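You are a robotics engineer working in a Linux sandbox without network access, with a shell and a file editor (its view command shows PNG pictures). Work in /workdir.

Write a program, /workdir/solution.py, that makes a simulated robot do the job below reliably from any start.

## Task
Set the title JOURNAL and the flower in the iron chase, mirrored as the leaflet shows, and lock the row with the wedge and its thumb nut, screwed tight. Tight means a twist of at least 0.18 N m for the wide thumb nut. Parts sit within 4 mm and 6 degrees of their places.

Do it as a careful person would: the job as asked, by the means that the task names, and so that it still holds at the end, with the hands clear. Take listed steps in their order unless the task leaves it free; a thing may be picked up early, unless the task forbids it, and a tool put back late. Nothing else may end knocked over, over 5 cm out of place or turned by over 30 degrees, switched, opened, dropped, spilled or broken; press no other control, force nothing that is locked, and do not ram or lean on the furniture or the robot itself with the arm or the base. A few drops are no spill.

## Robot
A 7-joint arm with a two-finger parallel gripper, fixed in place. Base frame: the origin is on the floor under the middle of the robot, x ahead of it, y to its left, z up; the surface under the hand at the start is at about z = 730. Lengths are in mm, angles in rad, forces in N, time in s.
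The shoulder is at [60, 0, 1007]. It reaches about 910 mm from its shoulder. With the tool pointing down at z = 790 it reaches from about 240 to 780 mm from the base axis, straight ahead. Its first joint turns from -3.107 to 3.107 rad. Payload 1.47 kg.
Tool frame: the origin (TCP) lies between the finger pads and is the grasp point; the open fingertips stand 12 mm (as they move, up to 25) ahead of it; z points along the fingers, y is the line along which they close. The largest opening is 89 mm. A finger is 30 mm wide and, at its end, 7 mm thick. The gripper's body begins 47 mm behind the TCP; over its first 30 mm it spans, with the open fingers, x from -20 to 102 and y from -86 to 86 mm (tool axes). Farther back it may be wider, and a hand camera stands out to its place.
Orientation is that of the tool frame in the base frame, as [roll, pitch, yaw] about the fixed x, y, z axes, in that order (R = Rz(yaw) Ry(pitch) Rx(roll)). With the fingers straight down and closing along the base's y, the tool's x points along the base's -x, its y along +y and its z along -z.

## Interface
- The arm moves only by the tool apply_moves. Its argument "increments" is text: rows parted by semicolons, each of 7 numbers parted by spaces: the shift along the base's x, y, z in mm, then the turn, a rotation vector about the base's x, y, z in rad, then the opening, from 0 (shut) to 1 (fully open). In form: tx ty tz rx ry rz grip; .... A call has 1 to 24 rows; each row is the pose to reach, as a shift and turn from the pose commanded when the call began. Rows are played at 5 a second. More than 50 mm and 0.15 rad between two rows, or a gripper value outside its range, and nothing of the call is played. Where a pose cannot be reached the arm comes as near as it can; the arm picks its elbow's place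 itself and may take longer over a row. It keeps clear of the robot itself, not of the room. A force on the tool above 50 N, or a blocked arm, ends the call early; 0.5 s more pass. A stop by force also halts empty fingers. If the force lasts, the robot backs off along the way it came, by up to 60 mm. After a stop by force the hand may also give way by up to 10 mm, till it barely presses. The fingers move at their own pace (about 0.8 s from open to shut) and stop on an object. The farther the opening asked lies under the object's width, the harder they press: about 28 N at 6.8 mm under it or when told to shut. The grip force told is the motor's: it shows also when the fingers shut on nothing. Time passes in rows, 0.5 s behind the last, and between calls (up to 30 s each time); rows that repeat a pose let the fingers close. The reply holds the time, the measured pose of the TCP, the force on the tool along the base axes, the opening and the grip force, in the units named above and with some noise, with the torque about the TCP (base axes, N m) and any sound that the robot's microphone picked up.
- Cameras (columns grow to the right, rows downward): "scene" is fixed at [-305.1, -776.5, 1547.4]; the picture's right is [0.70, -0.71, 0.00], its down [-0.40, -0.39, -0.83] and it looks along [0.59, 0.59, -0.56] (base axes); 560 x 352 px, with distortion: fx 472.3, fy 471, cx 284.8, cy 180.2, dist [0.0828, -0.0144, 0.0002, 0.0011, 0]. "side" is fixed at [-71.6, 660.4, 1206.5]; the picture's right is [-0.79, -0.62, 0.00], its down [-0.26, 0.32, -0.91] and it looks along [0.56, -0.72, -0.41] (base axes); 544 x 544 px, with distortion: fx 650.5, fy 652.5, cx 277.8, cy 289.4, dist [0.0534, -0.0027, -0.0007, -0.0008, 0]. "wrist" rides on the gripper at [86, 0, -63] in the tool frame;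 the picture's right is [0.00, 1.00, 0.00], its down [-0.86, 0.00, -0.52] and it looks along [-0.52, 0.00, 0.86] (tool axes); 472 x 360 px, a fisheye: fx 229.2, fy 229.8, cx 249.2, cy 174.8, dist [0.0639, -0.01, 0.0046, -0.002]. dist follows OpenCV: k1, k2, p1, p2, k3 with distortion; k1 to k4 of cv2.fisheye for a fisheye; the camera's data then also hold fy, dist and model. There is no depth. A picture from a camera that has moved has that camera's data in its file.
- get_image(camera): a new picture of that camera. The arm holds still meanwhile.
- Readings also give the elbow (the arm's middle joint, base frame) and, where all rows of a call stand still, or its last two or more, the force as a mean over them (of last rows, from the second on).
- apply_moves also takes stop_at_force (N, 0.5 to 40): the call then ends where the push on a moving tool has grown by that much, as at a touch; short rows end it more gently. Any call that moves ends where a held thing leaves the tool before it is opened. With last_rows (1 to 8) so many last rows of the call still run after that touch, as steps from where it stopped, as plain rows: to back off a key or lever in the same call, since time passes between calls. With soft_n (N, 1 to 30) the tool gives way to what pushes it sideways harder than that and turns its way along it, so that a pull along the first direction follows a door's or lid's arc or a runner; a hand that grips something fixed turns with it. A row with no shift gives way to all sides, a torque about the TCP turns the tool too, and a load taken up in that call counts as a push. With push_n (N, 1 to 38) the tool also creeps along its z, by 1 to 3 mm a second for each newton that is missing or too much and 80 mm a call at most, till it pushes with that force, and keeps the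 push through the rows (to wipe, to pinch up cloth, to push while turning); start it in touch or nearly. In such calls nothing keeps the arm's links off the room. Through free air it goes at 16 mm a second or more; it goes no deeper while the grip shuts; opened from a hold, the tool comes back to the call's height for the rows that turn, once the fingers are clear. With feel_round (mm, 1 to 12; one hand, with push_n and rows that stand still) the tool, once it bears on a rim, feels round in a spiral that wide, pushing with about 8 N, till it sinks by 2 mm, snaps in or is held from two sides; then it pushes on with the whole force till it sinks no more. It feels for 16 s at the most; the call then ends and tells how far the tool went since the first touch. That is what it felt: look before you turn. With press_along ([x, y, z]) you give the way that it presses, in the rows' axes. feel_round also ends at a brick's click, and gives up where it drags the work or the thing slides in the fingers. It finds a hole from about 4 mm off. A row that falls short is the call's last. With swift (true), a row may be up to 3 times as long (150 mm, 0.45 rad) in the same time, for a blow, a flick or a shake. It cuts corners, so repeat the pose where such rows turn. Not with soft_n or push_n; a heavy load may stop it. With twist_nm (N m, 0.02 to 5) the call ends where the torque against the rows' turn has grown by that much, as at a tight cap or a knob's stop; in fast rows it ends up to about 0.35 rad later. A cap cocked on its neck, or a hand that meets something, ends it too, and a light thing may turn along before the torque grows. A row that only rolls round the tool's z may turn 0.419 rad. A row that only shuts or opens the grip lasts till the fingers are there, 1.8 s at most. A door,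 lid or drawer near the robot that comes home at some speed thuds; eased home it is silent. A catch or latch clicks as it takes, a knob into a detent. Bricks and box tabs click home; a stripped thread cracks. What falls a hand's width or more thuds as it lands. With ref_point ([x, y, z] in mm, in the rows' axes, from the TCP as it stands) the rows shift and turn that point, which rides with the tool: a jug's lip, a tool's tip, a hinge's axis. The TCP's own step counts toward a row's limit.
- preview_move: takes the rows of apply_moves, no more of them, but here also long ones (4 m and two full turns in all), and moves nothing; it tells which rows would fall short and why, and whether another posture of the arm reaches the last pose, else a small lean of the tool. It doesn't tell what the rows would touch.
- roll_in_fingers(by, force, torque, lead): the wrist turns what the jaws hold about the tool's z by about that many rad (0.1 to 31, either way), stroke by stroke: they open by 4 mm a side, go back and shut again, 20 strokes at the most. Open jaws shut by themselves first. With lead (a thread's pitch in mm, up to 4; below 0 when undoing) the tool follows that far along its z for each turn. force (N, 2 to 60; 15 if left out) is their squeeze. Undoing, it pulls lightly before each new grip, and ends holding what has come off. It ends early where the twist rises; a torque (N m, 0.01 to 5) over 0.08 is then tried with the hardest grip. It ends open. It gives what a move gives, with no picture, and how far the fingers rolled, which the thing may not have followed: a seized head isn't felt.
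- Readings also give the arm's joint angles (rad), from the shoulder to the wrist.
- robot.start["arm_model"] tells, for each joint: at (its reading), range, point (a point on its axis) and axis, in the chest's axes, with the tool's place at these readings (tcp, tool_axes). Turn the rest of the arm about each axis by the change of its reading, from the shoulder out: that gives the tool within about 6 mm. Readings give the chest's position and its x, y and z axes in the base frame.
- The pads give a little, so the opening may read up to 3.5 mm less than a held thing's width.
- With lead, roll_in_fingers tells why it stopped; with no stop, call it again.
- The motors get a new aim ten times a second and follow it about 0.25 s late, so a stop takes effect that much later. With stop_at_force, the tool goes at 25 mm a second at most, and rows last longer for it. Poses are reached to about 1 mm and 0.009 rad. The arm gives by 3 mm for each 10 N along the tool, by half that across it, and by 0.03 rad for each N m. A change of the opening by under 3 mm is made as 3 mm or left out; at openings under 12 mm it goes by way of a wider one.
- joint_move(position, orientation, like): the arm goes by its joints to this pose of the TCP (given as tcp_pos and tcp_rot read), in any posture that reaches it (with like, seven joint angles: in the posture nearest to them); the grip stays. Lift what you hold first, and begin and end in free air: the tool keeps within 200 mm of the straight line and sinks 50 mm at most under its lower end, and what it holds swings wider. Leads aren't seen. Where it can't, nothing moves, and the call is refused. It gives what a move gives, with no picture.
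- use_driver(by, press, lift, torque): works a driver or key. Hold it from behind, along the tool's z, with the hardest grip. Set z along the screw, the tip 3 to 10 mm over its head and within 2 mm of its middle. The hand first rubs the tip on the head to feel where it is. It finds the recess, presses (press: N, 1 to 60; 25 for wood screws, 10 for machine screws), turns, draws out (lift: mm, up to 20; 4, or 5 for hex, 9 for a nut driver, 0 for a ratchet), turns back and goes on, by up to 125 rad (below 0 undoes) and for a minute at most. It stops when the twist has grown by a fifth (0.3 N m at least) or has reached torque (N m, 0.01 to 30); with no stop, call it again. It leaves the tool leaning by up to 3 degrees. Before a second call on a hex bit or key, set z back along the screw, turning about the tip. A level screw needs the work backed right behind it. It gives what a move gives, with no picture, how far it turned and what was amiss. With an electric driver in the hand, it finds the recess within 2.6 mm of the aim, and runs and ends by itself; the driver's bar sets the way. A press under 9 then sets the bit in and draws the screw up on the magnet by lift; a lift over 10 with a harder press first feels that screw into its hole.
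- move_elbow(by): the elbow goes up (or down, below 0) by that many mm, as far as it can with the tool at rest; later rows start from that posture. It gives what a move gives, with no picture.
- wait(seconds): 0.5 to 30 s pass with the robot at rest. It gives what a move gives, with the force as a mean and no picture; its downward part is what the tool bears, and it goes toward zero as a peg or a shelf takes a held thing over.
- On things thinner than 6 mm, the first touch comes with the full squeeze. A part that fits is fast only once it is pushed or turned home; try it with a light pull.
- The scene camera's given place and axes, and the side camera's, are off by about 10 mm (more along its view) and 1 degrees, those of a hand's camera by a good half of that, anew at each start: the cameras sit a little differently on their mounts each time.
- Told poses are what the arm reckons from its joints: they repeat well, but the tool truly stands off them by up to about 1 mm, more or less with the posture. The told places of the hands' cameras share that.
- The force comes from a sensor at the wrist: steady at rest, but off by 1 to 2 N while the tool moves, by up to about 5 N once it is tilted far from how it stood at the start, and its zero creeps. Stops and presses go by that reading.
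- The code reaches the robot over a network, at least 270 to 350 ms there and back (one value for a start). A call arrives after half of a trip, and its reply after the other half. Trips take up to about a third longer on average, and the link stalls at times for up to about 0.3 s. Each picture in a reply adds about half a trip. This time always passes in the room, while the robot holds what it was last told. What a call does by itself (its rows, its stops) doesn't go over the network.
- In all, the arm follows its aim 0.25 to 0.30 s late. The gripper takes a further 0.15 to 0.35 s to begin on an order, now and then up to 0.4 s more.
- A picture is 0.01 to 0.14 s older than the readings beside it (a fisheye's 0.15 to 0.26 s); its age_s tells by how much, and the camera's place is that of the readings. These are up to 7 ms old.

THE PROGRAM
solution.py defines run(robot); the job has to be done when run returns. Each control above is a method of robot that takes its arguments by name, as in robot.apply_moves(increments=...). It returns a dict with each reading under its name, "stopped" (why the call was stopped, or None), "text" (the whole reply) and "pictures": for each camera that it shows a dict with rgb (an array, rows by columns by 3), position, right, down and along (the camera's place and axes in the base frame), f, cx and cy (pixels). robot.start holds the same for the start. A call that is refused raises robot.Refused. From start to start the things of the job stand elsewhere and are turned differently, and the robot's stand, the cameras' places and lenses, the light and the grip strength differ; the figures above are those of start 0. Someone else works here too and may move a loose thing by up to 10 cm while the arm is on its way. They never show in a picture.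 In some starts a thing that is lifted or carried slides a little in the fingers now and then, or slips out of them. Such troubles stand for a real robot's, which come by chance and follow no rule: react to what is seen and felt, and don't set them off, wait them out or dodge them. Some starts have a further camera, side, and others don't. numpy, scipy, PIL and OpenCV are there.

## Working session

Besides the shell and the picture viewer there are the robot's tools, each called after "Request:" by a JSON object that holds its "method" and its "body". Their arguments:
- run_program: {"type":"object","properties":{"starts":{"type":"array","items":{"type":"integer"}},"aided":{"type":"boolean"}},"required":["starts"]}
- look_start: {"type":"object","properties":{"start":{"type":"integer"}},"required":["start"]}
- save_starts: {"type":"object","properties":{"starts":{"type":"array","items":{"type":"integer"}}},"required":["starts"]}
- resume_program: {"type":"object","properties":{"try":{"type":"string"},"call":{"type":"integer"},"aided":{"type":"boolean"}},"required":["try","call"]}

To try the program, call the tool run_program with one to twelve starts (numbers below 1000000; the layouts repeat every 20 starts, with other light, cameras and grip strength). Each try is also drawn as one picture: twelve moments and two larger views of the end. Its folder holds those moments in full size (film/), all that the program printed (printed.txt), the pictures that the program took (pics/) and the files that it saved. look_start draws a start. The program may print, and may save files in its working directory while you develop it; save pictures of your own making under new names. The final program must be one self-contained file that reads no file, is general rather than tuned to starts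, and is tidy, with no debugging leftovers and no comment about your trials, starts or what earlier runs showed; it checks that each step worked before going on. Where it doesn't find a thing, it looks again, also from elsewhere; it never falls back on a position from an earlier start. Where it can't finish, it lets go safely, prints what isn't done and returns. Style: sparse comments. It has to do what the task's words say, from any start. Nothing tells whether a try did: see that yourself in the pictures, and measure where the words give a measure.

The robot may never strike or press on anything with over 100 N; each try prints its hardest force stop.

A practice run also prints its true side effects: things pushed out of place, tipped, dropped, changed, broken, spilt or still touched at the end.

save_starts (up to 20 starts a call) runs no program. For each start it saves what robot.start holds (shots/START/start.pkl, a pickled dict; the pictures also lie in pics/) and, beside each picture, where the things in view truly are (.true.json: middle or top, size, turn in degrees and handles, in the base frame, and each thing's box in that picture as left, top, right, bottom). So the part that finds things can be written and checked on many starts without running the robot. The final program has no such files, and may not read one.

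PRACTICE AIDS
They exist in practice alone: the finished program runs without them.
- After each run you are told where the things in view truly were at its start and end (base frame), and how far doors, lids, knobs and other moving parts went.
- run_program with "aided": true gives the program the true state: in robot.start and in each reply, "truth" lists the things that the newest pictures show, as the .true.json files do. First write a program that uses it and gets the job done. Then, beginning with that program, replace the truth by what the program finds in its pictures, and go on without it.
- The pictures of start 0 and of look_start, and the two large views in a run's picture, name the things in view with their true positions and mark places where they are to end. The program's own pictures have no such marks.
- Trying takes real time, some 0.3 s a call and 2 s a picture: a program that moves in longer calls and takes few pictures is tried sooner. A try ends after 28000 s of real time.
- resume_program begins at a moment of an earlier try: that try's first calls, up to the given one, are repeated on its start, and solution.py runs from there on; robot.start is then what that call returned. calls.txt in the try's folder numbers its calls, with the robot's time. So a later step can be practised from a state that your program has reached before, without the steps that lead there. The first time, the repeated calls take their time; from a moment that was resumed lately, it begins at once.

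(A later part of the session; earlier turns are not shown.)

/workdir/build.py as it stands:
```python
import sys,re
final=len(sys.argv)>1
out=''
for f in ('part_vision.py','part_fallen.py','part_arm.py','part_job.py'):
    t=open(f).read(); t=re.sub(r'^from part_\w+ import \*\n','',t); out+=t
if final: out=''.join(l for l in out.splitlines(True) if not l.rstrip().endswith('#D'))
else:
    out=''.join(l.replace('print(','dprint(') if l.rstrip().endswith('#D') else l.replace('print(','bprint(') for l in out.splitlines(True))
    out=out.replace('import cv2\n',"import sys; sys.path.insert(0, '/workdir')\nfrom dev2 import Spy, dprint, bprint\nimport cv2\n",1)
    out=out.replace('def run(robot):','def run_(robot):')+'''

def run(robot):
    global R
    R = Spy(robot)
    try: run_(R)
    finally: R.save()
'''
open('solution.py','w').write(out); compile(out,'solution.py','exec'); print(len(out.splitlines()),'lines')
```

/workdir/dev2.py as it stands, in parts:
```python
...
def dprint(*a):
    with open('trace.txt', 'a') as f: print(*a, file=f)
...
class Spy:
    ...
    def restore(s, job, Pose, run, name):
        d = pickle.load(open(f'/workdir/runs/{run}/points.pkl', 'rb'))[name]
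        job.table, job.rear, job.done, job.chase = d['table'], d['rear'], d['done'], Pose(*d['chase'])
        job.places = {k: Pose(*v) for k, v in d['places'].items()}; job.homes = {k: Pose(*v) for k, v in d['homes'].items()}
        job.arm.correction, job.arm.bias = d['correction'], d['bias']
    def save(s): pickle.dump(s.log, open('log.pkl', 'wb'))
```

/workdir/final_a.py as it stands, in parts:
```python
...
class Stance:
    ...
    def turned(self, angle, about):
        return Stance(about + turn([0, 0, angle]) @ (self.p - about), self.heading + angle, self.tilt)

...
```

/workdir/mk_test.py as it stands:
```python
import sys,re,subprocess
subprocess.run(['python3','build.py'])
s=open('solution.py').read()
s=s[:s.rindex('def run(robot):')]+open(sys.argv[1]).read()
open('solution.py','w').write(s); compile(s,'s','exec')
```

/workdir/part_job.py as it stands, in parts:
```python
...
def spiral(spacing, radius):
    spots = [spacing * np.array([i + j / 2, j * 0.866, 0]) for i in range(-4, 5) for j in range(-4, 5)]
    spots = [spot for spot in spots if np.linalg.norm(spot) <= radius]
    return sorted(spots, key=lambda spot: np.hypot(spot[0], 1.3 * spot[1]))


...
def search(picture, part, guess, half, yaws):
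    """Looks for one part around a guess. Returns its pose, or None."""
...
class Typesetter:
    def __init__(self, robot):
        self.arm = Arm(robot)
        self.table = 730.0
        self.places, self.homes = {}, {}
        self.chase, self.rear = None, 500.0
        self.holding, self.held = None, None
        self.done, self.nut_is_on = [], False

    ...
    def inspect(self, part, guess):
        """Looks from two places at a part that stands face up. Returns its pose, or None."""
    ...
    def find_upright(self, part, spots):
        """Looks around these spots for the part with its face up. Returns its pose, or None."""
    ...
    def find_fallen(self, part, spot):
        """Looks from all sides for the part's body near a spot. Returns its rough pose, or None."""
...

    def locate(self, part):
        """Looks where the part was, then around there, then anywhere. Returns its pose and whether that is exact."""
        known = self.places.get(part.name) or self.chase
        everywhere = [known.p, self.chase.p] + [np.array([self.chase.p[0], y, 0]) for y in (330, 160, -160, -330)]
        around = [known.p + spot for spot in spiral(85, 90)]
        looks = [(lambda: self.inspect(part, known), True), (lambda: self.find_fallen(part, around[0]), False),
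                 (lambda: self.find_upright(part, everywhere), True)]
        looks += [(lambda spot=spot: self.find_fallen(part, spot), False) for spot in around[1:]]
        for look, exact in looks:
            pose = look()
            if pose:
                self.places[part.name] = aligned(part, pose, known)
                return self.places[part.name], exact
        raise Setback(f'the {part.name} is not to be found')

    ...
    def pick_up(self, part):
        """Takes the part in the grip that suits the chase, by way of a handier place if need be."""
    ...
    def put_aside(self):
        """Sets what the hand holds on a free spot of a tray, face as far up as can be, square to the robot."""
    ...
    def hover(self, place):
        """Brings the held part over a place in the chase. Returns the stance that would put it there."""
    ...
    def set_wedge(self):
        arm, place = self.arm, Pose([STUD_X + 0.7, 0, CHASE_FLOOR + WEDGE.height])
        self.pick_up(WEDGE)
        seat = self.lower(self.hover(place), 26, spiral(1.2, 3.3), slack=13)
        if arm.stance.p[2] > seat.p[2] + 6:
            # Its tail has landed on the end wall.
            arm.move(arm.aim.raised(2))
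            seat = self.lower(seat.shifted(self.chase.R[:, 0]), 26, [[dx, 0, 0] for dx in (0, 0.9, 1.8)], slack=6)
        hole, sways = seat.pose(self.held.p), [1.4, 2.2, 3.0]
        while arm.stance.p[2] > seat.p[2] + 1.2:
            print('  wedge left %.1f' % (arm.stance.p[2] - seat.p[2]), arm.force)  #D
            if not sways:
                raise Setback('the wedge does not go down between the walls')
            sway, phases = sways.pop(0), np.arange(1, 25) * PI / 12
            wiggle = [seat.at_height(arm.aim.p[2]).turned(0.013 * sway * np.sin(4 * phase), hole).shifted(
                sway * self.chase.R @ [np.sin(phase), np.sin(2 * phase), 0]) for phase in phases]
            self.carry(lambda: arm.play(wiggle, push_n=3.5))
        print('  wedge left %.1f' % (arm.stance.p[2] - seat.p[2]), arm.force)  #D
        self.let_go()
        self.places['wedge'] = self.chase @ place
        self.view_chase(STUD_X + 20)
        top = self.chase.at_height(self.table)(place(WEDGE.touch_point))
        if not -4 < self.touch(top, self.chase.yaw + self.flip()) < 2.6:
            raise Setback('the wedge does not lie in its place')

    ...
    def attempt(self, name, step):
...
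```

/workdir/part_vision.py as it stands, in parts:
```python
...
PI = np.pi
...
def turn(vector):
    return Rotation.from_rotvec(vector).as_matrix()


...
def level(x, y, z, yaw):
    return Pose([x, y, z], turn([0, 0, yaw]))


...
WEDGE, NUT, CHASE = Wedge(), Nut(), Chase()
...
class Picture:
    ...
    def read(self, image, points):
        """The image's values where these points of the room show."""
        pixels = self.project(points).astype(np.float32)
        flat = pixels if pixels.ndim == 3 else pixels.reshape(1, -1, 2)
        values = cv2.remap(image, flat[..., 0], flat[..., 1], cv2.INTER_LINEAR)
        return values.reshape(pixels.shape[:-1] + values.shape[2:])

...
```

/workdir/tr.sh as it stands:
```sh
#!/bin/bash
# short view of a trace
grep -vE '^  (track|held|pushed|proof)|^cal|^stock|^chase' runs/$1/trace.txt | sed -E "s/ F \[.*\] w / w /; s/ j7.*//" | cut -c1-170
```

Request:
{"method": "run_program", "body": {"starts": [65,66,67,68,69,70,71,72,73,74,75,76], "aided": true}}

```text
start 65: the program ran to its end; ended at 966 s after 353 calls; force stops 0; side effects: none; picture: runs/036_start65/film.png
truly, at the start (base frame, mm): iron type chase middle [470.0, -52.0, 744.0], turned -95.0 degrees; letter j block middle [535.0, -427.0, 746.0], turned -95.0 degrees; letter o block middle [499.0, 184.0, 746.0], turned -93.0 degrees; letter u block middle [412.0, -293.0, 746.0], turned -96.0 degrees; letter r block middle [498.0, 300.0, 746.0], turned -91.0 degrees; letter n block middle [551.0, -312.0, 746.0], turned -94.0 degrees; letter a block middle [481.0, -302.0, 746.0], turned -95.0 degrees; letter l block middle [428.0, 299.0, 746.0], turned -93.0 degrees; flower ornament block middle [429.0, 183.0, 746.0], turned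 -87.0 degrees; dark wooden wedge middle [358.0, 257.0, 740.0], turned -89.0 degrees; wide thumb nut middle [399.0, -390.0, 739.0], turned -98.0 degrees; green type tray middle [429.0, 241.0, 734.0], turned -89.0 degrees; letter e block middle [499.0, 242.0, 746.0], turned -91.0 degrees; typesetting leaflet middle [702.0, 35.0, 863.0], turned -93.0 degrees
truly, at the end (base frame, mm): iron type chase middle [469.0, -52.0, 744.0], turned -95.0 degrees; letter j block middle [460.0, -167.0, 752.0], turned -95.0 degrees; letter o block middle [462.0, -147.0, 752.0], turned -95.0 degrees; letter u block middle [464.0, -124.0, 752.0], turned -95.0 degrees; letter r block middle [465.0, -101.0, 752.0], turned -95.0 degrees; letter n block middle [467.0, -78.0, 752.0], turned -95.0 degrees; letter a block middle [469.0, -52.0, 752.0], turned -95.0 degrees; letter l block middle [471.0, -30.0, 752.0], turned -95.0 degrees; flower ornament block middle [473.0, -6.0, 752.0], turned -95.0 degrees; dark wooden wedge middle [477.0, 40.0, 746.0], turned -95.0 degrees; wide thumb nut middle [478.0, 53.0, 757.0], turned -62.0 degrees; typesetting leaflet middle [702.0, 35.0, 863.0], turned -93.0 degrees; letter e block middle [499.0, 242.0, 746.0], turned -91.0 degrees; green type tray middle [429.0, 241.0, 734.0], turned -89.0 degrees
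The row is set and locked.

start 66: the program ran to its end; ended at 962 s after 352 calls; force stops 0; side effects: none; picture: runs/036_start66/film.png
truly, at the start (base frame, mm): iron type chase middle [423.0, -12.0, 744.0], turned 89.0 degrees; letter j block middle [467.0, -398.0, 746.0], turned -88.0 degrees; letter o block middle [413.0, 243.0, 746.0], turned -102.0 degrees; letter u block middle [329.0, -280.0, 746.0], turned -89.0 degrees; letter r block middle [428.0, 358.0, 746.0], turned -100.0 degrees; letter n block middle [469.0, -282.0, 746.0], turned -87.0 degrees; letter a block middle [399.0, -281.0, 746.0], turned -88.0 degrees; letter l block middle [359.0, 368.0, 746.0], turned -102.0 degrees; flower ornament block middle [343.0, 253.0, 746.0], turned -96.0 degrees; dark wooden wedge middle [284.0, 336.0, 740.0], turned -98.0 degrees; wide thumb nut middle [327.0, -378.0, 739.0], turned -91.0 degrees; typesetting leaflet middle [650.0, -68.0, 863.0], turned -87.0 degrees; letter t block middle [468.0, -340.0, 746.0], turned -87.0 degrees; red type tray middle [398.0, -339.0, 734.0], turned -91.0 degrees; letter k block middle [397.0, -397.0, 746.0], turned -88.0 degrees
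truly, at the end (base frame, mm): iron type chase middle [423.0, -13.0, 744.0], turned 89.0 degrees; letter j block middle [425.0, 103.0, 752.0], turned 89.0 degrees; letter o block middle [425.0, 83.0, 752.0], turned 89.0 degrees; letter u block middle [424.0, 59.0, 752.0], turned 89.0 degrees; letter r block middle [424.0, 37.0, 752.0], turned 89.0 degrees; letter n block middle [423.0, 14.0, 752.0], turned 89.0 degrees; letter a block middle [423.0, -12.0, 752.0], turned 89.0 degrees; letter l block middle [422.0, -35.0, 752.0], turned 89.0 degrees; flower ornament block middle [422.0, -59.0, 752.0], turned 89.0 degrees; dark wooden wedge middle [422.0, -106.0, 746.0], turned 89.0 degrees; wide thumb nut middle [421.0, -118.0, 757.0], turned 135.0 degrees; typesetting leaflet middle [650.0, -68.0, 863.0], turned -87.0 degrees
The row is set and locked.

start 67: the program ran to its end; ended at 969 s after 365 calls; force stops 0; side effects: none; picture: runs/036_start67/film.png
truly, at the start (base frame, mm): iron type chase middle [589.0, -68.0, 744.0], turned -51.0 degrees; letter j block middle [668.0, -422.0, 746.0], turned -88.0 degrees; letter o block middle [645.0, 182.0, 746.0], turned -88.0 degrees; letter u block middle [530.0, -303.0, 746.0], turned -89.0 degrees; letter r block middle [632.0, 298.0, 746.0], turned -86.0 degrees; letter n block middle [670.0, -306.0, 746.0], turned -87.0 degrees; letter a block middle [600.0, -304.0, 746.0], turned -88.0 degrees; letter l block middle [563.0, 290.0, 746.0], turned -88.0 degrees; flower ornament block middle [575.0, 175.0, 746.0], turned -82.0 degrees; dark wooden wedge middle [498.0, 242.0, 740.0], turned -84.0 degrees; wide thumb nut middle [528.0, -401.0, 739.0], turned -91.0 degrees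; red type tray middle [599.0, -362.0, 734.0], turned -91.0 degrees; letter t block middle [669.0, -364.0, 746.0], turned -87.0 degrees; green type tray middle [569.0, 232.0, 734.0], turned -84.0 degrees; letter k block middle [598.0, -420.0, 746.0], turned -88.0 degrees; typesetting leaflet middle [863.0, -138.0, 863.0], turned -84.0 degrees
truly, at the end (base frame, mm): iron type chase middle [589.0, -68.0, 744.0], turned -51.0 degrees; letter j block middle [661.0, -158.0, 752.0], turned -51.0 degrees; letter o block middle [648.0, -142.0, 752.0], turned -51.0 degrees; letter u block middle [633.0, -124.0, 752.0], turned -51.0 degrees; letter r block middle [620.0, -106.0, 752.0], turned -51.0 degrees; letter n block middle [605.0, -88.0, 752.0], turned -51.0 degrees; letter a block middle [589.0, -68.0, 752.0], turned -51.0 degrees; letter l block middle [575.0, -50.0, 752.0], turned -51.0 degrees; flower ornament block middle [560.0, -31.0, 752.0], turned -51.0 degrees; dark wooden wedge middle [531.0, 5.0, 746.0], turned -51.0 degrees; wide thumb nut middle [523.0, 14.0, 757.0], turned -51.0 degrees
The row is set and locked.

start 68: the program ran to its end; ended at 985 s after 352 calls; force stops 0; side effects: none; picture: runs/036_start68/film.png
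truly, at the start (base frame, mm): iron type chase middle [473.0, 10.0, 744.0], turned -175.0 degrees; letter j block middle [543.0, -326.0, 746.0], turned -77.0 degrees; letter o block middle [548.0, 222.0, 746.0], turned -83.0 degrees; letter u block middle [384.0, -237.0, 746.0], turned -78.0 degrees; letter r block middle [526.0, 336.0, 746.0], turned -81.0 degrees; letter n block middle [522.0, -211.0, 746.0], turned -76.0 degrees; letter a block middle [453.0, -224.0, 746.0], turned -77.0 degrees; letter l block middle [458.0, 323.0, 746.0], turned -83.0 degrees; flower ornament block middle [479.0, 209.0, 746.0], turned -77.0 degrees; dark wooden wedge middle [397.0, 269.0, 740.0], turned -79.0 degrees; wide thumb nut middle [402.0, -334.0, 739.0], turned -80.0 degrees; letter t block middle [533.0, -269.0, 746.0], turned -76.0 degrees; red type tray middle [464.0, -281.0, 734.0], turned -80.0 degrees; typesetting leaflet middle [739.0, -33.0, 863.0], turned -89.0 degrees; letter k block middle [474.0, -338.0, 746.0], turned -77.0 degrees
truly, at the end (base frame, mm): iron type chase middle [473.0, 9.0, 744.0], turned -175.0 degrees; letter j block middle [358.0, 0.0, 752.0], turned -175.0 degrees; letter o block middle [378.0, 2.0, 752.0], turned -175.0 degrees; letter u block middle [401.0, 3.0, 752.0], turned -175.0 degrees; letter r block middle [424.0, 5.0, 752.0], turned -175.0 degrees; letter n block middle [447.0, 7.0, 752.0], turned -175.0 degrees; letter a block middle [473.0, 10.0, 752.0], turned -175.0 degrees; letter l block middle [496.0, 11.0, 752.0], turned -175.0 degrees; flower ornament block middle [520.0, 13.0, 752.0], turned -175.0 degrees; dark wooden wedge middle [566.0, 16.0, 746.0], turned -176.0 degrees; wide thumb nut middle [578.0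, 18.0, 757.0], turned -23.0 degrees; typesetting leaflet middle [739.0, -33.0, 863.0], turned -89.0 degrees; green type tray middle [469.0, 266.0, 734.0], turned -79.0 degrees; letter e block middle [537.0, 279.0, 746.0], turned -81.0 degrees
nut: the arm fell short
The row is set and locked.

start 69: the program ran to its end; ended at 1048 s after 357 calls; force stops 0; side effects: none; picture: runs/036_start69/film.png
truly, at the start (base frame, mm): iron type chase middle [541.0, 17.0, 744.0], turned 9.0 degrees; letter j block middle [624.0, -276.0, 746.0], turned -87.0 degrees; letter o block middle [594.0, 296.0, 746.0], turned -101.0 degrees; letter u block middle [483.0, -160.0, 746.0], turned -88.0 degrees; letter r block middle [608.0, 411.0, 746.0], turned -99.0 degrees; letter n block middle [623.0, -160.0, 746.0], turned -86.0 degrees; letter a block middle [553.0, -160.0, 746.0], turned -87.0 degrees; letter l block middle [538.0, 419.0, 746.0], turned -101.0 degrees; flower ornament block middle [525.0, 304.0, 746.0], turned -95.0 degrees; dark wooden wedge middle [464.0, 386.0, 740.0], turned -97.0 degrees; wide thumb nut middle [484.0, -258.0, 739.0], turned -90.0 degrees; green type tray middle [531.0, 361.0, 734.0], turned -97.0 degrees; letter e block middle [601.0, 353.0, 746.0], turned -99.0 degrees
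truly, at the end (base frame, mm): iron type chase middle [541.0, 16.0, 744.0], turned 9.0 degrees; letter j block middle [655.0, 35.0, 752.0], turned 9.0 degrees; letter o block middle [635.0, 32.0, 752.0], turned 9.0 degrees; letter u block middle [612.0, 28.0, 752.0], turned 9.0 degrees; letter r block middle [590.0, 24.0, 752.0], turned 9.0 degrees; letter n block middle [567.0, 21.0, 752.0], turned 9.0 degrees; letter a block middle [541.0, 16.0, 752.0], turned 10.0 degrees; letter l block middle [519.0, 13.0, 752.0], turned 10.0 degrees; flower ornament block middle [495.0, 9.0, 752.0], turned 9.0 degrees; dark wooden wedge middle [449.0, 1.0, 746.0], turned 10.0 degrees; wide thumb nut middle [437.0, -1.0, 757.0], turned -43.0 degrees; red type tray middle [553.0, -218.0, 734.0], turned -90.0 degrees
The row is set and locked.

start 70: the program ran to its end; ended at 900 s after 331 calls; force stops 0; side effects: none; picture: runs/036_start70/film.png
truly, at the start (base frame, mm): iron type chase middle [442.0, 16.0, 744.0], turned -29.0 degrees; letter j block middle [538.0, -364.0, 746.0], turned -82.0 degrees; letter o block middle [504.0, 224.0, 746.0], turned -99.0 degrees; letter u block middle [387.0, -261.0, 746.0], turned -83.0 degrees; letter r block middle [514.0, 339.0, 746.0], turned -97.0 degrees; letter n block middle [527.0, -248.0, 746.0], turned -81.0 degrees; letter a block middle [457.0, -255.0, 746.0], turned -82.0 degrees; letter l block middle [445.0, 345.0, 746.0], turned -99.0 degrees; flower ornament block middle [434.0, 230.0, 746.0], turned -93.0 degrees; dark wooden wedge middle [371.0, 310.0, 740.0], turned -95.0 degrees; wide thumb nut middle [397.0, -359.0, 739.0], turned -85.0 degrees; letter e block middle [509.0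, 281.0, 746.0], turned -97.0 degrees; green type tray middle [440.0, 287.0, 734.0], turned -95.0 degrees; typesetting leaflet middle [724.0, 45.0, 863.0], turned -90.0 degrees
truly, at the end (base frame, mm): iron type chase middle [441.0, 16.0, 744.0], turned -29.0 degrees; letter j block middle [542.0, -40.0, 752.0], turned -29.0 degrees; letter o block middle [524.0, -30.0, 752.0], turned -29.0 degrees; letter u block middle [504.0, -19.0, 752.0], turned -29.0 degrees; letter r block middle [484.0, -8.0, 752.0], turned -29.0 degrees; letter n block middle [464.0, 3.0, 752.0], turned -29.0 degrees; letter a block middle [441.0, 16.0, 752.0], turned -29.0 degrees; letter l block middle [421.0, 27.0, 752.0], turned -29.0 degrees; flower ornament block middle [400.0, 38.0, 752.0], turned -29.0 degrees; dark wooden wedge middle [360.0, 61.0, 746.0], turned -29.0 degrees; wide thumb nut middle [349.0, 67.0, 757.0], turned 144.0 degrees; typesetting leaflet middle [724.0, 45.0, 863.0], turned -90.0 degrees; letter e block middle [509.0, 281.0, 746.0], turned -97.0 degrees; green type tray middle [440.0, 287.0, 734.0], turned -95.0 degrees
The row is set and locked.

start 71: the program ran to its end; ended at 1034 s after 356 calls; force stops 0; side effects: none; picture: runs/036_start71/film.png
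truly, at the start (base frame, mm): iron type chase middle [463.0, -137.0, 744.0], turned 56.0 degrees; letter j block middle [501.0, -472.0, 746.0], turned -91.0 degrees; letter o block middle [481.0, 85.0, 746.0], turned -101.0 degrees; letter u block middle [368.0, -347.0, 746.0], turned -92.0 degrees; letter r block middle [495.0, 200.0, 746.0], turned -99.0 degrees; letter n block middle [508.0, -356.0, 746.0], turned -90.0 degrees; letter a block middle [438.0, -351.0, 746.0], turned -91.0 degrees; letter l block middle [425.0, 209.0, 746.0], turned -101.0 degrees; flower ornament block middle [412.0, 93.0, 746.0], turned -95.0 degrees; dark wooden wedge middle [351.0, 176.0, 740.0], turned -97.0 degrees; wide thumb nut middle [362.0, -445.0, 739.0], turned -94.0 degrees; typesetting leaflet middle [704.0, -65.0, 863.0], turned -84.0 degrees; letter e block middle [488.0, 143.0, 746.0], turned -99.0 degrees; green type tray middle [418.0, 151.0, 734.0], turned -97.0 degrees; letter t block middle [504.0, -414.0, 746.0], turned -90.0 degrees; red type tray middle [435.0, -409.0, 734.0], turned -94.0 degrees
truly, at the end (base frame, mm): iron type chase middle [462.0, -137.0, 744.0], turned 56.0 degrees; letter j block middle [526.0, -41.0, 752.0], turned 56.0 degrees; letter o block middle [515.0, -58.0, 752.0], turned 56.0 degrees; letter u block middle [502.0, -78.0, 752.0], turned 56.0 degrees; letter r block middle [490.0, -96.0, 752.0], turned 56.0 degrees; letter n block middle [477.0, -116.0, 752.0], turned 56.0 degrees; letter a block middle [462.0, -137.0, 752.0], turned 56.0 degrees; letter l block middle [450.0, -156.0, 752.0], turned 56.0 degrees; flower ornament block middle [437.0, -176.0, 752.0], turned 56.0 degrees; dark wooden wedge middle [410.0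, -215.0, 746.0], turned 56.0 degrees; wide thumb nut middle [404.0, -225.0, 757.0], turned 40.0 degrees; typesetting leaflet middle [704.0, -65.0, 863.0], turned -84.0 degrees; letter t block middle [504.0, -414.0, 746.0], turned -90.0 degrees; red type tray middle [435.0, -409.0, 734.0], turned -94.0 degrees; letter e block middle [488.0, 143.0, 746.0], turned -99.0 degrees
The row is set and locked.

start 72: the program ran to its end; ended at 1024 s after 366 calls; force stops 0; side effects: none; picture: runs/036_start72/film.png
truly, at the start (base frame, mm): iron type chase middle [612.0, -107.0, 744.0], turned 157.0 degrees; letter j block middle [658.0, -486.0, 746.0], turned -83.0 degrees; letter o block middle [678.0, 118.0, 746.0], turned -85.0 degrees; letter u block middle [510.0, -379.0, 746.0], turned -84.0 degrees; letter r block middle [660.0, 232.0, 746.0], turned -83.0 degrees; letter n block middle [650.0, -370.0, 746.0], turned -82.0 degrees; letter a block middle [580.0, -375.0, 746.0], turned -83.0 degrees; letter l block middle [591.0, 222.0, 746.0], turned -85.0 degrees; flower ornament block middle [609.0, 107.0, 746.0], turned -79.0 degrees; dark wooden wedge middle [528.0, 171.0, 740.0], turned -81.0 degrees; wide thumb nut middle [517.0, -478.0, 739.0], turned -86.0 degrees; green type tray middle [600.0, 165.0, 734.0], turned -81.0 degrees; letter e block middle [669.0, 175.0, 746.0], turned -83.0 degrees; typesetting leaflet middle [880.0, -156.0, 863.0], turned -87.0 degrees
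truly, at the end (base frame, mm): iron type chase middle [612.0, -107.0, 744.0], turned 157.0 degrees; letter j block middle [506.0, -61.0, 752.0], turned 156.0 degrees; letter o block middle [525.0, -69.0, 752.0], turned 156.0 degrees; letter u block middle [546.0, -79.0, 752.0], turned 156.0 degrees; letter r block middle [566.0, -88.0, 752.0], turned 156.0 degrees; letter n block middle [588.0, -97.0, 752.0], turned 156.0 degrees; letter a block middle [612.0, -107.0, 752.0], turned 156.0 degrees; letter l block middle [633.0, -116.0, 752.0], turned 156.0 degrees; flower ornament block middle [655.0, -126.0, 752.0], turned 156.0 degrees; dark wooden wedge middle [698.0, -144.0, 746.0], turned 156.0 degrees; wide thumb nut middle [708.0, -149.0, 757.0], turned -50.0 degrees
J: the fingers missed the J
The row is set and locked.

start 73: the program ran to its end; ended at 1060 s after 384 calls; force stops 0; side effects: none; picture: runs/036_start73/film.png
truly, at the start (base frame, mm): iron type chase middle [589.0, -83.0, 744.0], turned -14.0 degrees; letter j block middle [669.0, -406.0, 746.0], turned -92.0 degrees; letter o block middle [675.0, 165.0, 746.0], turned -74.0 degrees; letter u block middle [541.0, -277.0, 746.0], turned -93.0 degrees; letter r block middle [636.0, 274.0, 746.0], turned -72.0 degrees; letter n block middle [680.0, -290.0, 746.0], turned -91.0 degrees; letter a block middle [610.0, -284.0, 746.0], turned -92.0 degrees; letter l block middle [570.0, 251.0, 746.0], turned -74.0 degrees; flower ornament block middle [609.0, 141.0, 746.0], turned -68.0 degrees; dark wooden wedge middle [518.0, 188.0, 740.0], turned -70.0 degrees; wide thumb nut middle [531.0, -375.0, 739.0], turned -95.0 degrees; red type tray middle [605.0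, -341.0, 734.0], turned -95.0 degrees; letter k block middle [600.0, -399.0, 746.0], turned -92.0 degrees; letter t block middle [675.0, -348.0, 746.0], turned -91.0 degrees
truly, at the end (base frame, mm): iron type chase middle [588.0, -83.0, 744.0], turned -14.0 degrees; letter j block middle [701.0, -111.0, 752.0], turned -14.0 degrees; letter o block middle [681.0, -105.0, 752.0], turned -14.0 degrees; letter u block middle [658.0, -100.0, 752.0], turned -14.0 degrees; letter r block middle [636.0, -95.0, 752.0], turned -14.0 degrees; letter n block middle [614.0, -89.0, 752.0], turned -14.0 degrees; letter a block middle [589.0, -83.0, 752.0], turned -14.0 degrees; letter l block middle [566.0, -78.0, 752.0], turned -14.0 degrees; flower ornament block middle [544.0, -72.0, 752.0], turned -14.0 degrees; dark wooden wedge middle [497.0, -61.0, 746.0], turned -14.0 degrees; wide thumb nut middle [486.0, -58.0, 757.0], turned 122.0 degrees
wedge: the wedge does not go down between the walls
The row is set and locked.

start 74: the program ran to its end; ended at 1017 s after 354 calls; force stops 0; side effects: none; picture: runs/036_start74/film.png
truly, at the start (base frame, mm): iron type chase middle [459.0, -78.0, 744.0], turned 158.0 degrees; letter j block middle [536.0, -378.0, 746.0], turned -78.0 degrees; letter o block middle [511.0, 173.0, 746.0], turned -71.0 degrees; letter u block middle [380.0, -285.0, 746.0], turned -79.0 degrees; letter r block middle [466.0, 280.0, 746.0], turned -69.0 degrees; letter n block middle [518.0, -264.0, 746.0], turned -77.0 degrees; letter a block middle [449.0, -274.0, 746.0], turned -78.0 degrees; letter l block middle [401.0, 252.0, 746.0], turned -71.0 degrees; flower ornament block middle [447.0, 146.0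, 746.0], turned -65.0 degrees; dark wooden wedge middle [353.0, 187.0, 740.0], turned -67.0 degrees; wide thumb nut middle [395.0, -383.0, 739.0], turned -81.0 degrees; green type tray middle [424.0, 199.0, 734.0], turned -67.0 degrees; letter e block middle [489.0, 226.0, 746.0], turned -69.0 degrees; typesetting leaflet middle [721.0, -46.0, 863.0], turned -89.0 degrees
truly, at the end (base frame, mm): iron type chase middle [459.0, -79.0, 744.0], turned 158.0 degrees; letter j block middle [351.0, -36.0, 752.0], turned 158.0 degrees; letter o block middle [370.0, -44.0, 752.0], turned 158.0 degrees; letter u block middle [392.0, -52.0, 752.0], turned 158.0 degrees; letter r block middle [413.0, -61.0, 752.0], turned 158.0 degrees; letter n block middle [434.0, -69.0, 752.0], turned 158.0 degrees; letter a block middle [458.0, -79.0, 752.0], turned 158.0 degrees; letter l block middle [479.0, -87.0, 752.0], turned 158.0 degrees; flower ornament block middle [502.0, -97.0, 752.0], turned 158.0 degrees; dark wooden wedge middle [546.0, -114.0, 746.0], turned 158.0 degrees; wide thumb nut middle [556.0, -118.0, 757.0], turned 134.0 degrees; typesetting leaflet middle [721.0, -46.0, 863.0], turned -89.0 degrees; letter t block middle [527.0, -321.0, 746.0], turned -77.0 degrees; red type tray middle [458.0, -332.0, 734.0], turned -81.0 degrees; letter k block middle [467.0, -389.0, 746.0], turned -78.0 degrees
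The row is set and locked.

start 75: the program ran to its end; ended at 2398 s after 924 calls; force stops 0; side effects: none; picture: runs/036_start75/film.png
truly, at the start (base frame, mm): iron type chase middle [502.0, -14.0, 744.0], turned 18.0 degrees; letter j block middle [551.0, -444.0, 746.0], turned -91.0 degrees; letter o block middle [550.0, 195.0, 746.0], turned -102.0 degrees; letter u block middle [420.0, -318.0, 746.0], turned -92.0 degrees; letter r block middle [567.0, 310.0, 746.0], turned -100.0 degrees; letter n block middle [560.0, -328.0, 746.0], turned -90.0 degrees; letter a block middle [490.0, -323.0, 746.0], turned -91.0 degrees; letter l block middle [497.0, 320.0, 746.0], turned -102.0 degrees; flower ornament block middle [481.0, 205.0, 746.0], turned -96.0 degrees; dark wooden wedge middle [422.0, 289.0, 740.0], turned -98.0 degrees; wide thumb nut middle [413.0, -416.0, 739.0], turned -94.0 degrees; green type tray middle [489.0, 262.0, 734.0], turned -98.0 degrees; letter e block middle [558.0, 252.0, 746.0], turned -100.0 degrees
truly, at the end (base frame, mm): iron type chase middle [502.0, -14.0, 744.0], turned 18.0 degrees; letter j block middle [613.0, 21.0, 752.0], turned 18.0 degrees; letter o block middle [593.0, 14.0, 752.0], turned 18.0 degrees; letter u block middle [546.0, -69.0, 741.0], turned -148.0 degrees; letter r block middle [567.0, 310.0, 746.0], turned -100.0 degrees; letter n block middle [560.0, -328.0, 746.0], turned -90.0 degrees; letter a block middle [490.0, -323.0, 746.0], turned -91.0 degrees; letter l block middle [497.0, 320.0, 746.0], turned -102.0 degrees; flower ornament block middle [481.0, 205.0, 746.0], turned -96.0 degrees; dark wooden wedge middle [422.0, 289.0, 740.0], turned -98.0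 degrees; wide thumb nut middle [413.0, -416.0, 739.0], turned -94.0 degrees; red type tray middle [486.0, -381.0, 734.0], turned -94.0 degrees; letter k block middle [481.0, -438.0, 746.0], turned -91.0 degrees; letter t block middle [555.0, -386.0, 746.0], turned -90.0 degrees
U: the U slipped from the fingers
U: the U is not to be found
U: the U is not to be found
U: the U is not to be found
U: the U is not to be found
U: the U is not to be found
U: the U is not to be found
U: the U is not to be found
U: the U is not to be found
Not done: U, R, N, A, L, flower, wedge, nut, last look

start 76: the program ran to its end; ended at 945 s after 336 calls; force stops 0; side effects: none; picture: runs/036_start76/film.png
truly, at the start (base frame, mm): iron type chase middle [577.0, 122.0, 744.0], turned -131.0 degrees; letter j block middle [578.0, -293.0, 746.0], turned -102.0 degrees; letter o block middle [587.0, 328.0, 746.0], turned -97.0 degrees; letter u block middle [474.0, -144.0, 746.0], turned -103.0 degrees; letter r block middle [592.0, 444.0, 746.0], turned -95.0 degrees; letter n block middle [609.0, -181.0, 746.0], turned -101.0 degrees; letter a block middle [541.0, -163.0, 746.0], turned -102.0 degrees; letter l block middle [522.0, 447.0, 746.0], turned -97.0 degrees; flower ornament block middle [517.0, 331.0, 746.0], turned -91.0 degrees; dark wooden wedge middle [451.0, 409.0, 740.0], turned -93.0 degrees; wide thumb nut middle [448.0, -239.0, 739.0], turned -105.0 degrees; red type tray middle [526.0, -219.0, 734.0], turned -105.0 degrees; letter t block middle [593.0, -237.0, 746.0], turned -101.0 degrees; letter k block middle [510.0, -275.0, 746.0], turned -102.0 degrees; typesetting leaflet middle [837.0, 90.0, 863.0], turned -89.0 degrees
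truly, at the end (base frame, mm): iron type chase middle [578.0, 122.0, 744.0], turned -131.0 degrees; letter j block middle [501.0, 36.0, 752.0], turned -131.0 degrees; letter o block middle [515.0, 51.0, 752.0], turned -131.0 degrees; letter u block middle [530.0, 69.0, 752.0], turned -131.0 degrees; letter r block middle [545.0, 85.0, 752.0], turned -131.0 degrees; letter n block middle [560.0, 103.0, 752.0], turned -131.0 degrees; letter a block middle [577.0, 122.0, 752.0], turned -131.0 degrees; letter l block middle [593.0, 139.0, 752.0], turned -132.0 degrees; flower ornament block middle [608.0, 157.0, 752.0], turned -132.0 degrees; dark wooden wedge middle [639.0, 192.0, 746.0], turned -131.0 degrees; wide thumb nut middle [647.0, 201.0, 757.0], turned -46.0 degrees; green type tray middle [520.0, 389.0, 734.0], turned -93.0 degrees; letter e block middle [590.0, 386.0, 746.0], turned -95.0 degrees
The row is set and locked.
```

```bash
cd /workdir; ./tr.sh 036_start75 | sed -n '/STEP U/,$p' | head -22 | cut -c1-170; echo; ./tr.sh 036_start72 | sed -n '/STEP J/,/STEP O/p' | head -8 | cut -c1-150; echo; sed -n '/STEP wedge/,/STEP nut/p' runs/036_start73/trace.txt | grep -E 'seen|held|lower|left' | cut -c1-60 | tr '\n' ';'; echo; grep -B3 -A1 'fell short' runs/036_start68/trace.txt | sed -E "s/ F \[.*\] w / w /" | cut -c1-170
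```

```text
== STEP U n 86
  seen U [ 466.06 -383.77    2.58] [-0.02  0.27  1.42] [-0.    1.03  1.42] 0.010
  touch 0.8
  grip U axis 1 suits True [0.  0.  3.5] heading 1.59 tilt 0.00 cost 0.00
105 gripped U t 239.0 p [465.3, -384.1, 774.0] [3.142, 0.002, 1.592] w 30.1 27.6
107 NOTE t 245.1 p [498.9, -202.9, 811.5] [3.138, 0.0, -0.469] w 0.0 21.2
107 LOST U t 245.1 p [498.9, -202.9, 811.5] [3.138, 0.0, -0.469] w 0.0 21.2
{'name': 'letter u block', 'centre': [546.0, -69.0, 741.0], 'size': [23.0, 30.0, 23.0], 'yaw': -147.0, 'tilt': 90, 'foot_top_z': [730.0, 753.0]}
U: the U slipped from the fingers
108 SETBACK t 245.1 p [498.9, -202.9, 811.5] [3.138, 0.0, -0.469] w 0.0 21.2
  fallen U 0.30 [ 484.12 -296.89  738.18] glyph 0.52 up -0.93 [[546.0, -69.0, 741.0], 90] n 121
  fallen U 0.35 [ 386.24 -286.85  738.31] glyph 0.52 up -0.81 [[546.0, -69.0, 741.0], 90] n 157
  fallen U 0.30 [ 567.22 -276.92  764.68] glyph 0.52 up -0.97 [[546.0, -69.0, 741.0], 90] n 167
  fallen U 0.22 [ 406.52 -173.31  784.14] glyph 0.52 up -0.85 [[546.0, -69.0, 741.0], 90] n 177
  fallen U 0.34 [ 492.41 -304.74  740.  ] glyph 0.52 up -0.88 [[546.0, -69.0, 741.0], 90] n 187
  fallen U 0.22 [ 575.05 -174.62  786.59] glyph 0.52 up -0.85 [[546.0, -69.0, 741.0], 90] n 197
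  fallen U 0.39 [ 492.3  -305.42  740.02] glyph 0.52 up -0.84 [[546.0, -69.0, 741.0], 90] n 207
U: the U is not to be found
207 SETBACK t 505.9 p [582.4, -305.9, 817.9] [3.138, 0.004, -1.567] w 88.8 0.0
  fallen U 0.29 [ 483.61 -294.69  742.67] glyph 0.52 up -0.89 [[546.0, -69.0, 741.0], 90] n 223
  fallen U 0.35 [ 385.76 -287.4   738.08] glyph 0.52 up -0.82 [[546.0, -69.0, 741.0], 90] n 259
  fallen U 0.31 [ 569.6  -277.33  764.48] glyph 0.52 up -0.98 [[546.0, -69.0, 741.0], 90] n 269

== STEP J n 37
  seen J [ 659.35 -485.31    3.76] [-0.1   0.03  0.24] [-0.01 -0.15  0.24] -0.004
  grip J axis 1 suits False [0.  0.  3.5] heading -1.44 tilt 0.35 cost 2.46
47 gripped J t 116.9 p [657.6, -476.6, 772.3] [3.14, -0.351, -1.443] w 0.0 19.6
J: the fingers missed the J
48 SETBACK t 118.9 p [657.6, -476.6, 772.3] [3.14, -0.351, -1.443] w 42.1 0.1
  seen J [ 608.85 -440.9     4.73] [ 0.23  0.2  -0.73] [-0.43  0.51 -0.73] -0.016
  touch 0.0

  seen wedge [514.27 199.45   4.05] [-0.18 -0.08 -0.05] [ 0.;  held wedge [-0.    0.   -0.21] lean 0.002 share 0.82 n 246;  lower 0 left 3.5 [0.  0.1 0.2];  wedge left 3.5 [0.  0.1 0.2];  wedge left 3.4 [-0.3  0.6  3.2];  wedge left 3.3 [-0.3 -0.4  3.2];  wedge left 3.2 [-0.1 -0.2  3. ];  seen wedge [609.99 153.06   4.13] [ 0.14 -0.02 -0.13] [-0.;  held wedge [-0.    0.    0.15] lean 0.005 share 0.65 n 274;  lower 0 left 18.1 [-0.7  0.1  0.4];  lower 1 left 4.1 [-0.3 -0.1  0.6];  wedge left 4.1 [-0.3 -0.1  0.6];  wedge left 0.0 [-0.1  0.3  3.8];
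  lower 0 left 0.3 [-0.5 -0.5  0.5]
266 turned t 600.0 p [577.2, 18.2, 785.8] [-3.135, 0.002, 1.119] w 25.2 27.6 j7 -1.616  
267 caught t 602.0 p [577.3, 18.2, 785.8] [-3.131, 0.005, 1.117] w 25.2 27.7 j7 -1.611 stopped in row 6: the force on the tool changed by as much as was asked; the comman
nut: the arm fell short
271 SETBACK t 611.5 p [594.4, 22.2, 843.7] [-3.121, 0.004, 3.101] w 69.6 0.1 j7 -3.063  ['out of reach, approached as far as the arm can: row 1 (row 1: joint 3, 7 at its 
```

```bash
cd /workdir; python3 - <<'E'
t=open('part_job.py').read()
def rep(a,b):
    global t
    assert t.count(a)==1,a
    t=t.replace(a,b)
rep("hole, sways = seat.pose(self.held.p), [1.4, 2.2, 3.0]","hole, twists = seat.pose(self.held.p), [0, 0.013, -0.013, 0.026, -0.026]")
rep("            if not sways:","            if not twists:")
rep("sway, phases = sways.pop(0), np.arange(1, 25) * PI / 12","twist, phases = twists.pop(0), np.arange(1, 25) * PI / 12")
rep("turned(0.013 * sway * np.sin(4 * phase), hole)","turned(twist + 0.018 * np.sin(4 * phase), hole)")
rep("                sway * self.chase.R @ [np.sin(phase), np.sin(2 * phase), 0]) for phase in phases]","                self.chase.R @ [1.2 * np.sin(phase), 1.6 * np.sin(2 * phase), 0]) for phase in phases]")
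rep('''        around = [known.p + spot for spot in spiral(85, 90)]
        looks = [(lambda: self.inspect(part, known), True), (lambda: self.find_fallen(part, around[0]), False),
                 (lambda: self.find_upright(part, everywhere), True)]
        looks += [(lambda spot=spot: self.find_fallen(part, spot), False) for spot in around[1:]]
''','''        looks = [(lambda: self.inspect(part, known), True), (lambda: self.find_fallen(part, known.p), False),
                 (lambda: self.find_upright(part, everywhere), True)]
        looks += [(lambda spot=spot: self.find_fallen(part, spot), False) for spot in self.spots_around(known.p)]
''')
rep('''    def locate(self, part):''','''    def spots_around(self, point):
        """Spots of the work area, nearest first, laid out differently for each search."""
        self.searches += 1
        sides = [pose.p[1] for pose in self.homes.values()]
        spots = [point + turn([0, 0, 0.4 * self.searches]) @ spot for spot in spiral(85, 260)[1:]]
        return [spot for spot in spots if 250 < spot[0] < self.rear + 40 and min(sides) - 60 < spot[1] < max(sides) + 60]

    def locate(self, part):''')
rep("        self.done, self.nut_is_on = [], False","        self.done, self.nut_is_on, self.searches = [], False, 0")
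open('part_job.py','w').write(t)
E
cat > wtest.py <<'E'
def run(robot):
    global R
    R = Spy(robot); job = Typesetter(R); arm = job.arm
    R.restore(job, Pose, '036_start73', 'wedge'); hover = job.hover
    try:
        for dyaw in [0, 0.015, -0.015, 0.03, -0.03, 0.008, -0.008]:
            job.hover = lambda place: hover(place @ level(0, 0, 0, dyaw))
            dprint('== OFFSET', dyaw)
            job.attempt('wedge', job.set_wedge); dprint(R.rel('wedge'), R.th['chase']['centre'], R.th['chase']['yaw'])
            job.pick_up(WEDGE); job.put_aside()
    finally: R.save()
E
python3 mk_test.py wtest.py; grep 'STEP wedge' runs/036_start73/trace.txt; python3 - <<'E'
import re,glob,numpy as np
for f in sorted(glob.glob('runs/0[23]*/trace.txt')):
    if re.search('02[78]|start58',f): continue
    L=open(f).read().split('\n')
    for i,l in enumerate(L):
        if ' LOST ' in l and 'centre' in L[i+1]:
            p=eval(re.search(r' p (\[[^]]*\])',l).group(1)); t=eval(L[i+1]); print(f[5:16],l.split()[2],int(np.hypot(p[0]-t['centre'][0],p[1]-t['centre'][1])),t['tilt'],end='; ')
E
```

```text
1506 lines
== STEP wedge n 236
023_start9/ U 10 138; 031_start42 L 39 0; 031_start42 flower 114 90; 031_start43 J 3 33; 031_start43 R 49 136; 032_start42 wedge 6 0; 032_start55 wedge 25 0; 032_start55 wedge 17 0; 032_start59 wedge 84 180; 032_start59 wedge 6 180; 032_start59 wedge 7 112; 033_start55 A 17 0; 035_start55 wedge 18 0; 036_start75 U 141 90; 
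```

Request:
{"method": "resume_program", "body": {"try": "036_start73", "call": 236, "aided": true}}

```text
start 73: the program crashed; ended at 1784 s after 527 calls; force stops 0; side effects: none; picture: runs/037_start73/film.png
truly, at the start (base frame, mm): iron type chase middle [589.0, -83.0, 744.0], turned -14.0 degrees; letter j block middle [669.0, -406.0, 746.0], turned -92.0 degrees; letter o block middle [675.0, 165.0, 746.0], turned -74.0 degrees; letter u block middle [541.0, -277.0, 746.0], turned -93.0 degrees; letter r block middle [636.0, 274.0, 746.0], turned -72.0 degrees; letter n block middle [680.0, -290.0, 746.0], turned -91.0 degrees; letter a block middle [610.0, -284.0, 746.0], turned -92.0 degrees; letter l block middle [570.0, 251.0, 746.0], turned -74.0 degrees; flower ornament block middle [609.0, 141.0, 746.0], turned -68.0 degrees; dark wooden wedge middle [518.0, 188.0, 740.0], turned -70.0 degrees; wide thumb nut middle [531.0, -375.0, 739.0], turned -95.0 degrees; red type tray middle [605.0, -341.0, 734.0], turned -95.0 degrees; letter k block middle [600.0, -399.0, 746.0], turned -92.0 degrees; letter t block middle [675.0, -348.0, 746.0], turned -91.0 degrees
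truly, at the end (base frame, mm): iron type chase middle [589.0, -78.0, 744.0], turned -16.0 degrees; letter j block middle [700.0, -110.0, 752.0], turned -16.0 degrees; letter o block middle [681.0, -104.0, 752.0], turned -16.0 degrees; letter u block middle [658.0, -98.0, 752.0], turned -16.0 degrees; letter r block middle [637.0, -92.0, 752.0], turned -16.0 degrees; letter n block middle [614.0, -85.0, 752.0], turned -16.0 degrees; letter a block middle [589.0, -78.0, 752.0], turned -16.0 degrees; letter l block middle [567.0, -72.0, 752.0], turned -16.0 degrees; flower ornament block middle [545.0, -66.0, 752.0], turned -16.0 degrees; dark wooden wedge middle [580.0, 50.0, 741.0], turned -20.0 degrees; wide thumb nut middle [531.0, -375.0, 739.0], turned -95.0 degrees; green type tray middle [590.0, 196.0, 734.0], turned -70.0 degrees; letter e block middle [656.0, 220.0, 746.0], turned -72.0 degrees; typesetting leaflet middle [864.0, -82.0, 863.0], turned -88.0 degrees; red type tray middle [605.0, -341.0, 734.0], turned -95.0 degrees; letter t block middle [675.0, -348.0, 746.0], turned -91.0 degrees
wedge: the wedge does not go down between the walls
wedge: the wedge does not go down between the walls
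wedge: the wedge does not go down between the walls
wedge: the wedge slipped from the fingers
wedge: the wedge does not go down between the walls
Traceback (most recent call last):
  File "solution.py", line 1211, in carry
    motion()
    ~~~~~~^^
  File "solution.py", line 1244, in <lambda>
    self.carry(lambda: self.travel(stance))
                       ~~~~~~~~~~~^^^^^^^^
  File "solution.py", line 858, in travel
    arm.move(start, *between, end, step=25 if self.holding else 45)
    ~~~~~~~~^^^^^^^^^^^^^^^^^^^^^^^^^^^^^^^^^^^^^^^^^^^^^^^^^^^^^^^
  File "solution.py", line 716, in move
    raise Setback(self.stopped or 'the arm fell short')
<run_path>.Setback: stopped in row 7: the held thing left the tool; the commanded pose is now the measured one

During handling of the above exception, another exception occurred:

Traceback (most recent call last):
  File "solution.py", line 1511, in run
    job.pick_up(WEDGE); job.put_aside()
    ~~~~~~~~~~~^^^^^^^
  File "solution.py", line 1172, in pick_up
    self.put_aside()
    ~~~~~~~~~~~~~~^^
  File "solution.py", line 1244, in put_aside
    self.carry(lambda: self.travel(stance))
    ~~~~~~~~~~^^^^^^^^^^^^^^^^^^^^^^^^^^^^^
  File "solution.py", line 1219, in carry
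    raise Setback(f'the {part.name} slipped from the fingers')
<run_path>.Setback: the wedge slipped from the fingers
```

```bash
cd /workdir; grep -E 'OFFSET|lower|left|^\[|^wedge' runs/037_start73/trace.txt | sed -E 's/ \[[^]]*\]$//' | tr '\n' ';' | sed 's/== OFFSET/\n/g; s/  */ /g; s/wedge left//g'
```

```text
 0; lower 0 left 3.4;  3.4;  3.2;  3.2;  3.2;  3.1;  3.2;wedge: the wedge does not go down between the walls; lower 0 left 3.3;  3.3;  -0.7;[-93.86 0.3 746. 0. 0. ] [589.0, -83.0, 744.0] -14.0;
 0.015; lower 0 left 3.7;  3.7;  -0.5;[-93.86 0.3 746. 1. 0. ] [589.0, -83.0, 744.0] -14.0;
 -0.015; lower 0 left 4.3;  4.3;  4.4;  4.5;  4.2;  4.7;  4.5;wedge: the wedge does not go down between the walls; lower 0 left 0.4;  0.4;[-92.89 -1.08 746. 0. 0. ] [589.0, -81.0, 744.0] -15.0;
 0.03; lower 0 left 18.3; lower 1 left 4.2;  4.2;  4.2;  4.5;  4.2;  4.4;  4.3;wedge: the wedge does not go down between the walls;291 NOTE t 1227.7 p [549.3, 36.0, 812.5] [-3.119, 0.0, 2.29] F [-0.3, -0.2, 0.3] T [0.02, -0.04, 0.0] w 0.0 21.5 j7 -2.423 stopped in row 8: the held thing left the tool; the commanded pose is now the measured one ;291 LOST wedge t 1227.7 p [549.3, 36.0, 812.5] [-3.119, 0.0, 2.29] F [-0.3, -0.2, 0.3] T [0.02, -0.04, 0.0] w 0.0 21.5 j7 -2.423 stopped in row 8: the held thing left the tool; the commanded pose is now the measured one ;wedge: the wedge slipped from the fingers;292 SETBACK t 1227.7 p [549.3, 36.0, 812.5] [-3.119, 0.0, 2.29] F [-0.3, -0.2, 0.3] T [0.02, -0.04, 0.0] w 0.0 21.5 j7 -2.423 stopped in row 8: the held thing left the tool; the commanded pose is now the measured one ; lower 0 left 18.1; lower 1 left 7.7; lower 0 left 3.9;  3.9;  3.8;  3.8;  2.0;  0.4;[-93.14 -0.11 746. 1. 0. ] [589.0, -80.0, 744.0] -15.0;
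 -0.03; lower 0 left 3.5;  3.5;  3.3;  -0.5;[-93.14 -0.11 746. -1. 0. ] [589.0, -80.0, 744.0] -15.0;
 0.008; lower 0 left 3.9;  3.9;  4.0;  4.1;  3.8;  4.1;  3.9;wedge: the wedge does not go down between the walls; lower 0 left 0.0;  0.0;[-92.44 -0.5 746. 1. 0. ] [589.0, -78.0, 744.0] -16.0;526 NOTE t 1783.2 p [556.4, 46.7, 812.3] [3.14, -0.002, -0.93] F [-0.8, -0.5, 0.1] T [0.08, -0.11, 0.01] w 0.0 23.0 j7 0.698 stopped in row 7: the held thing left the tool; the commanded pose is now the measured one ;526 LOST wedge t 1783.2 p [556.4, 46.7, 812.3] [3.14, -0.002, -0.93] F [-0.8, -0.5, 0.1] T [0.08, -0.11, 0.01] w 0.0 23.0 j7 0.698 stopped in row 7: the held thing left the tool; the commanded pose is now the measured one ;
```

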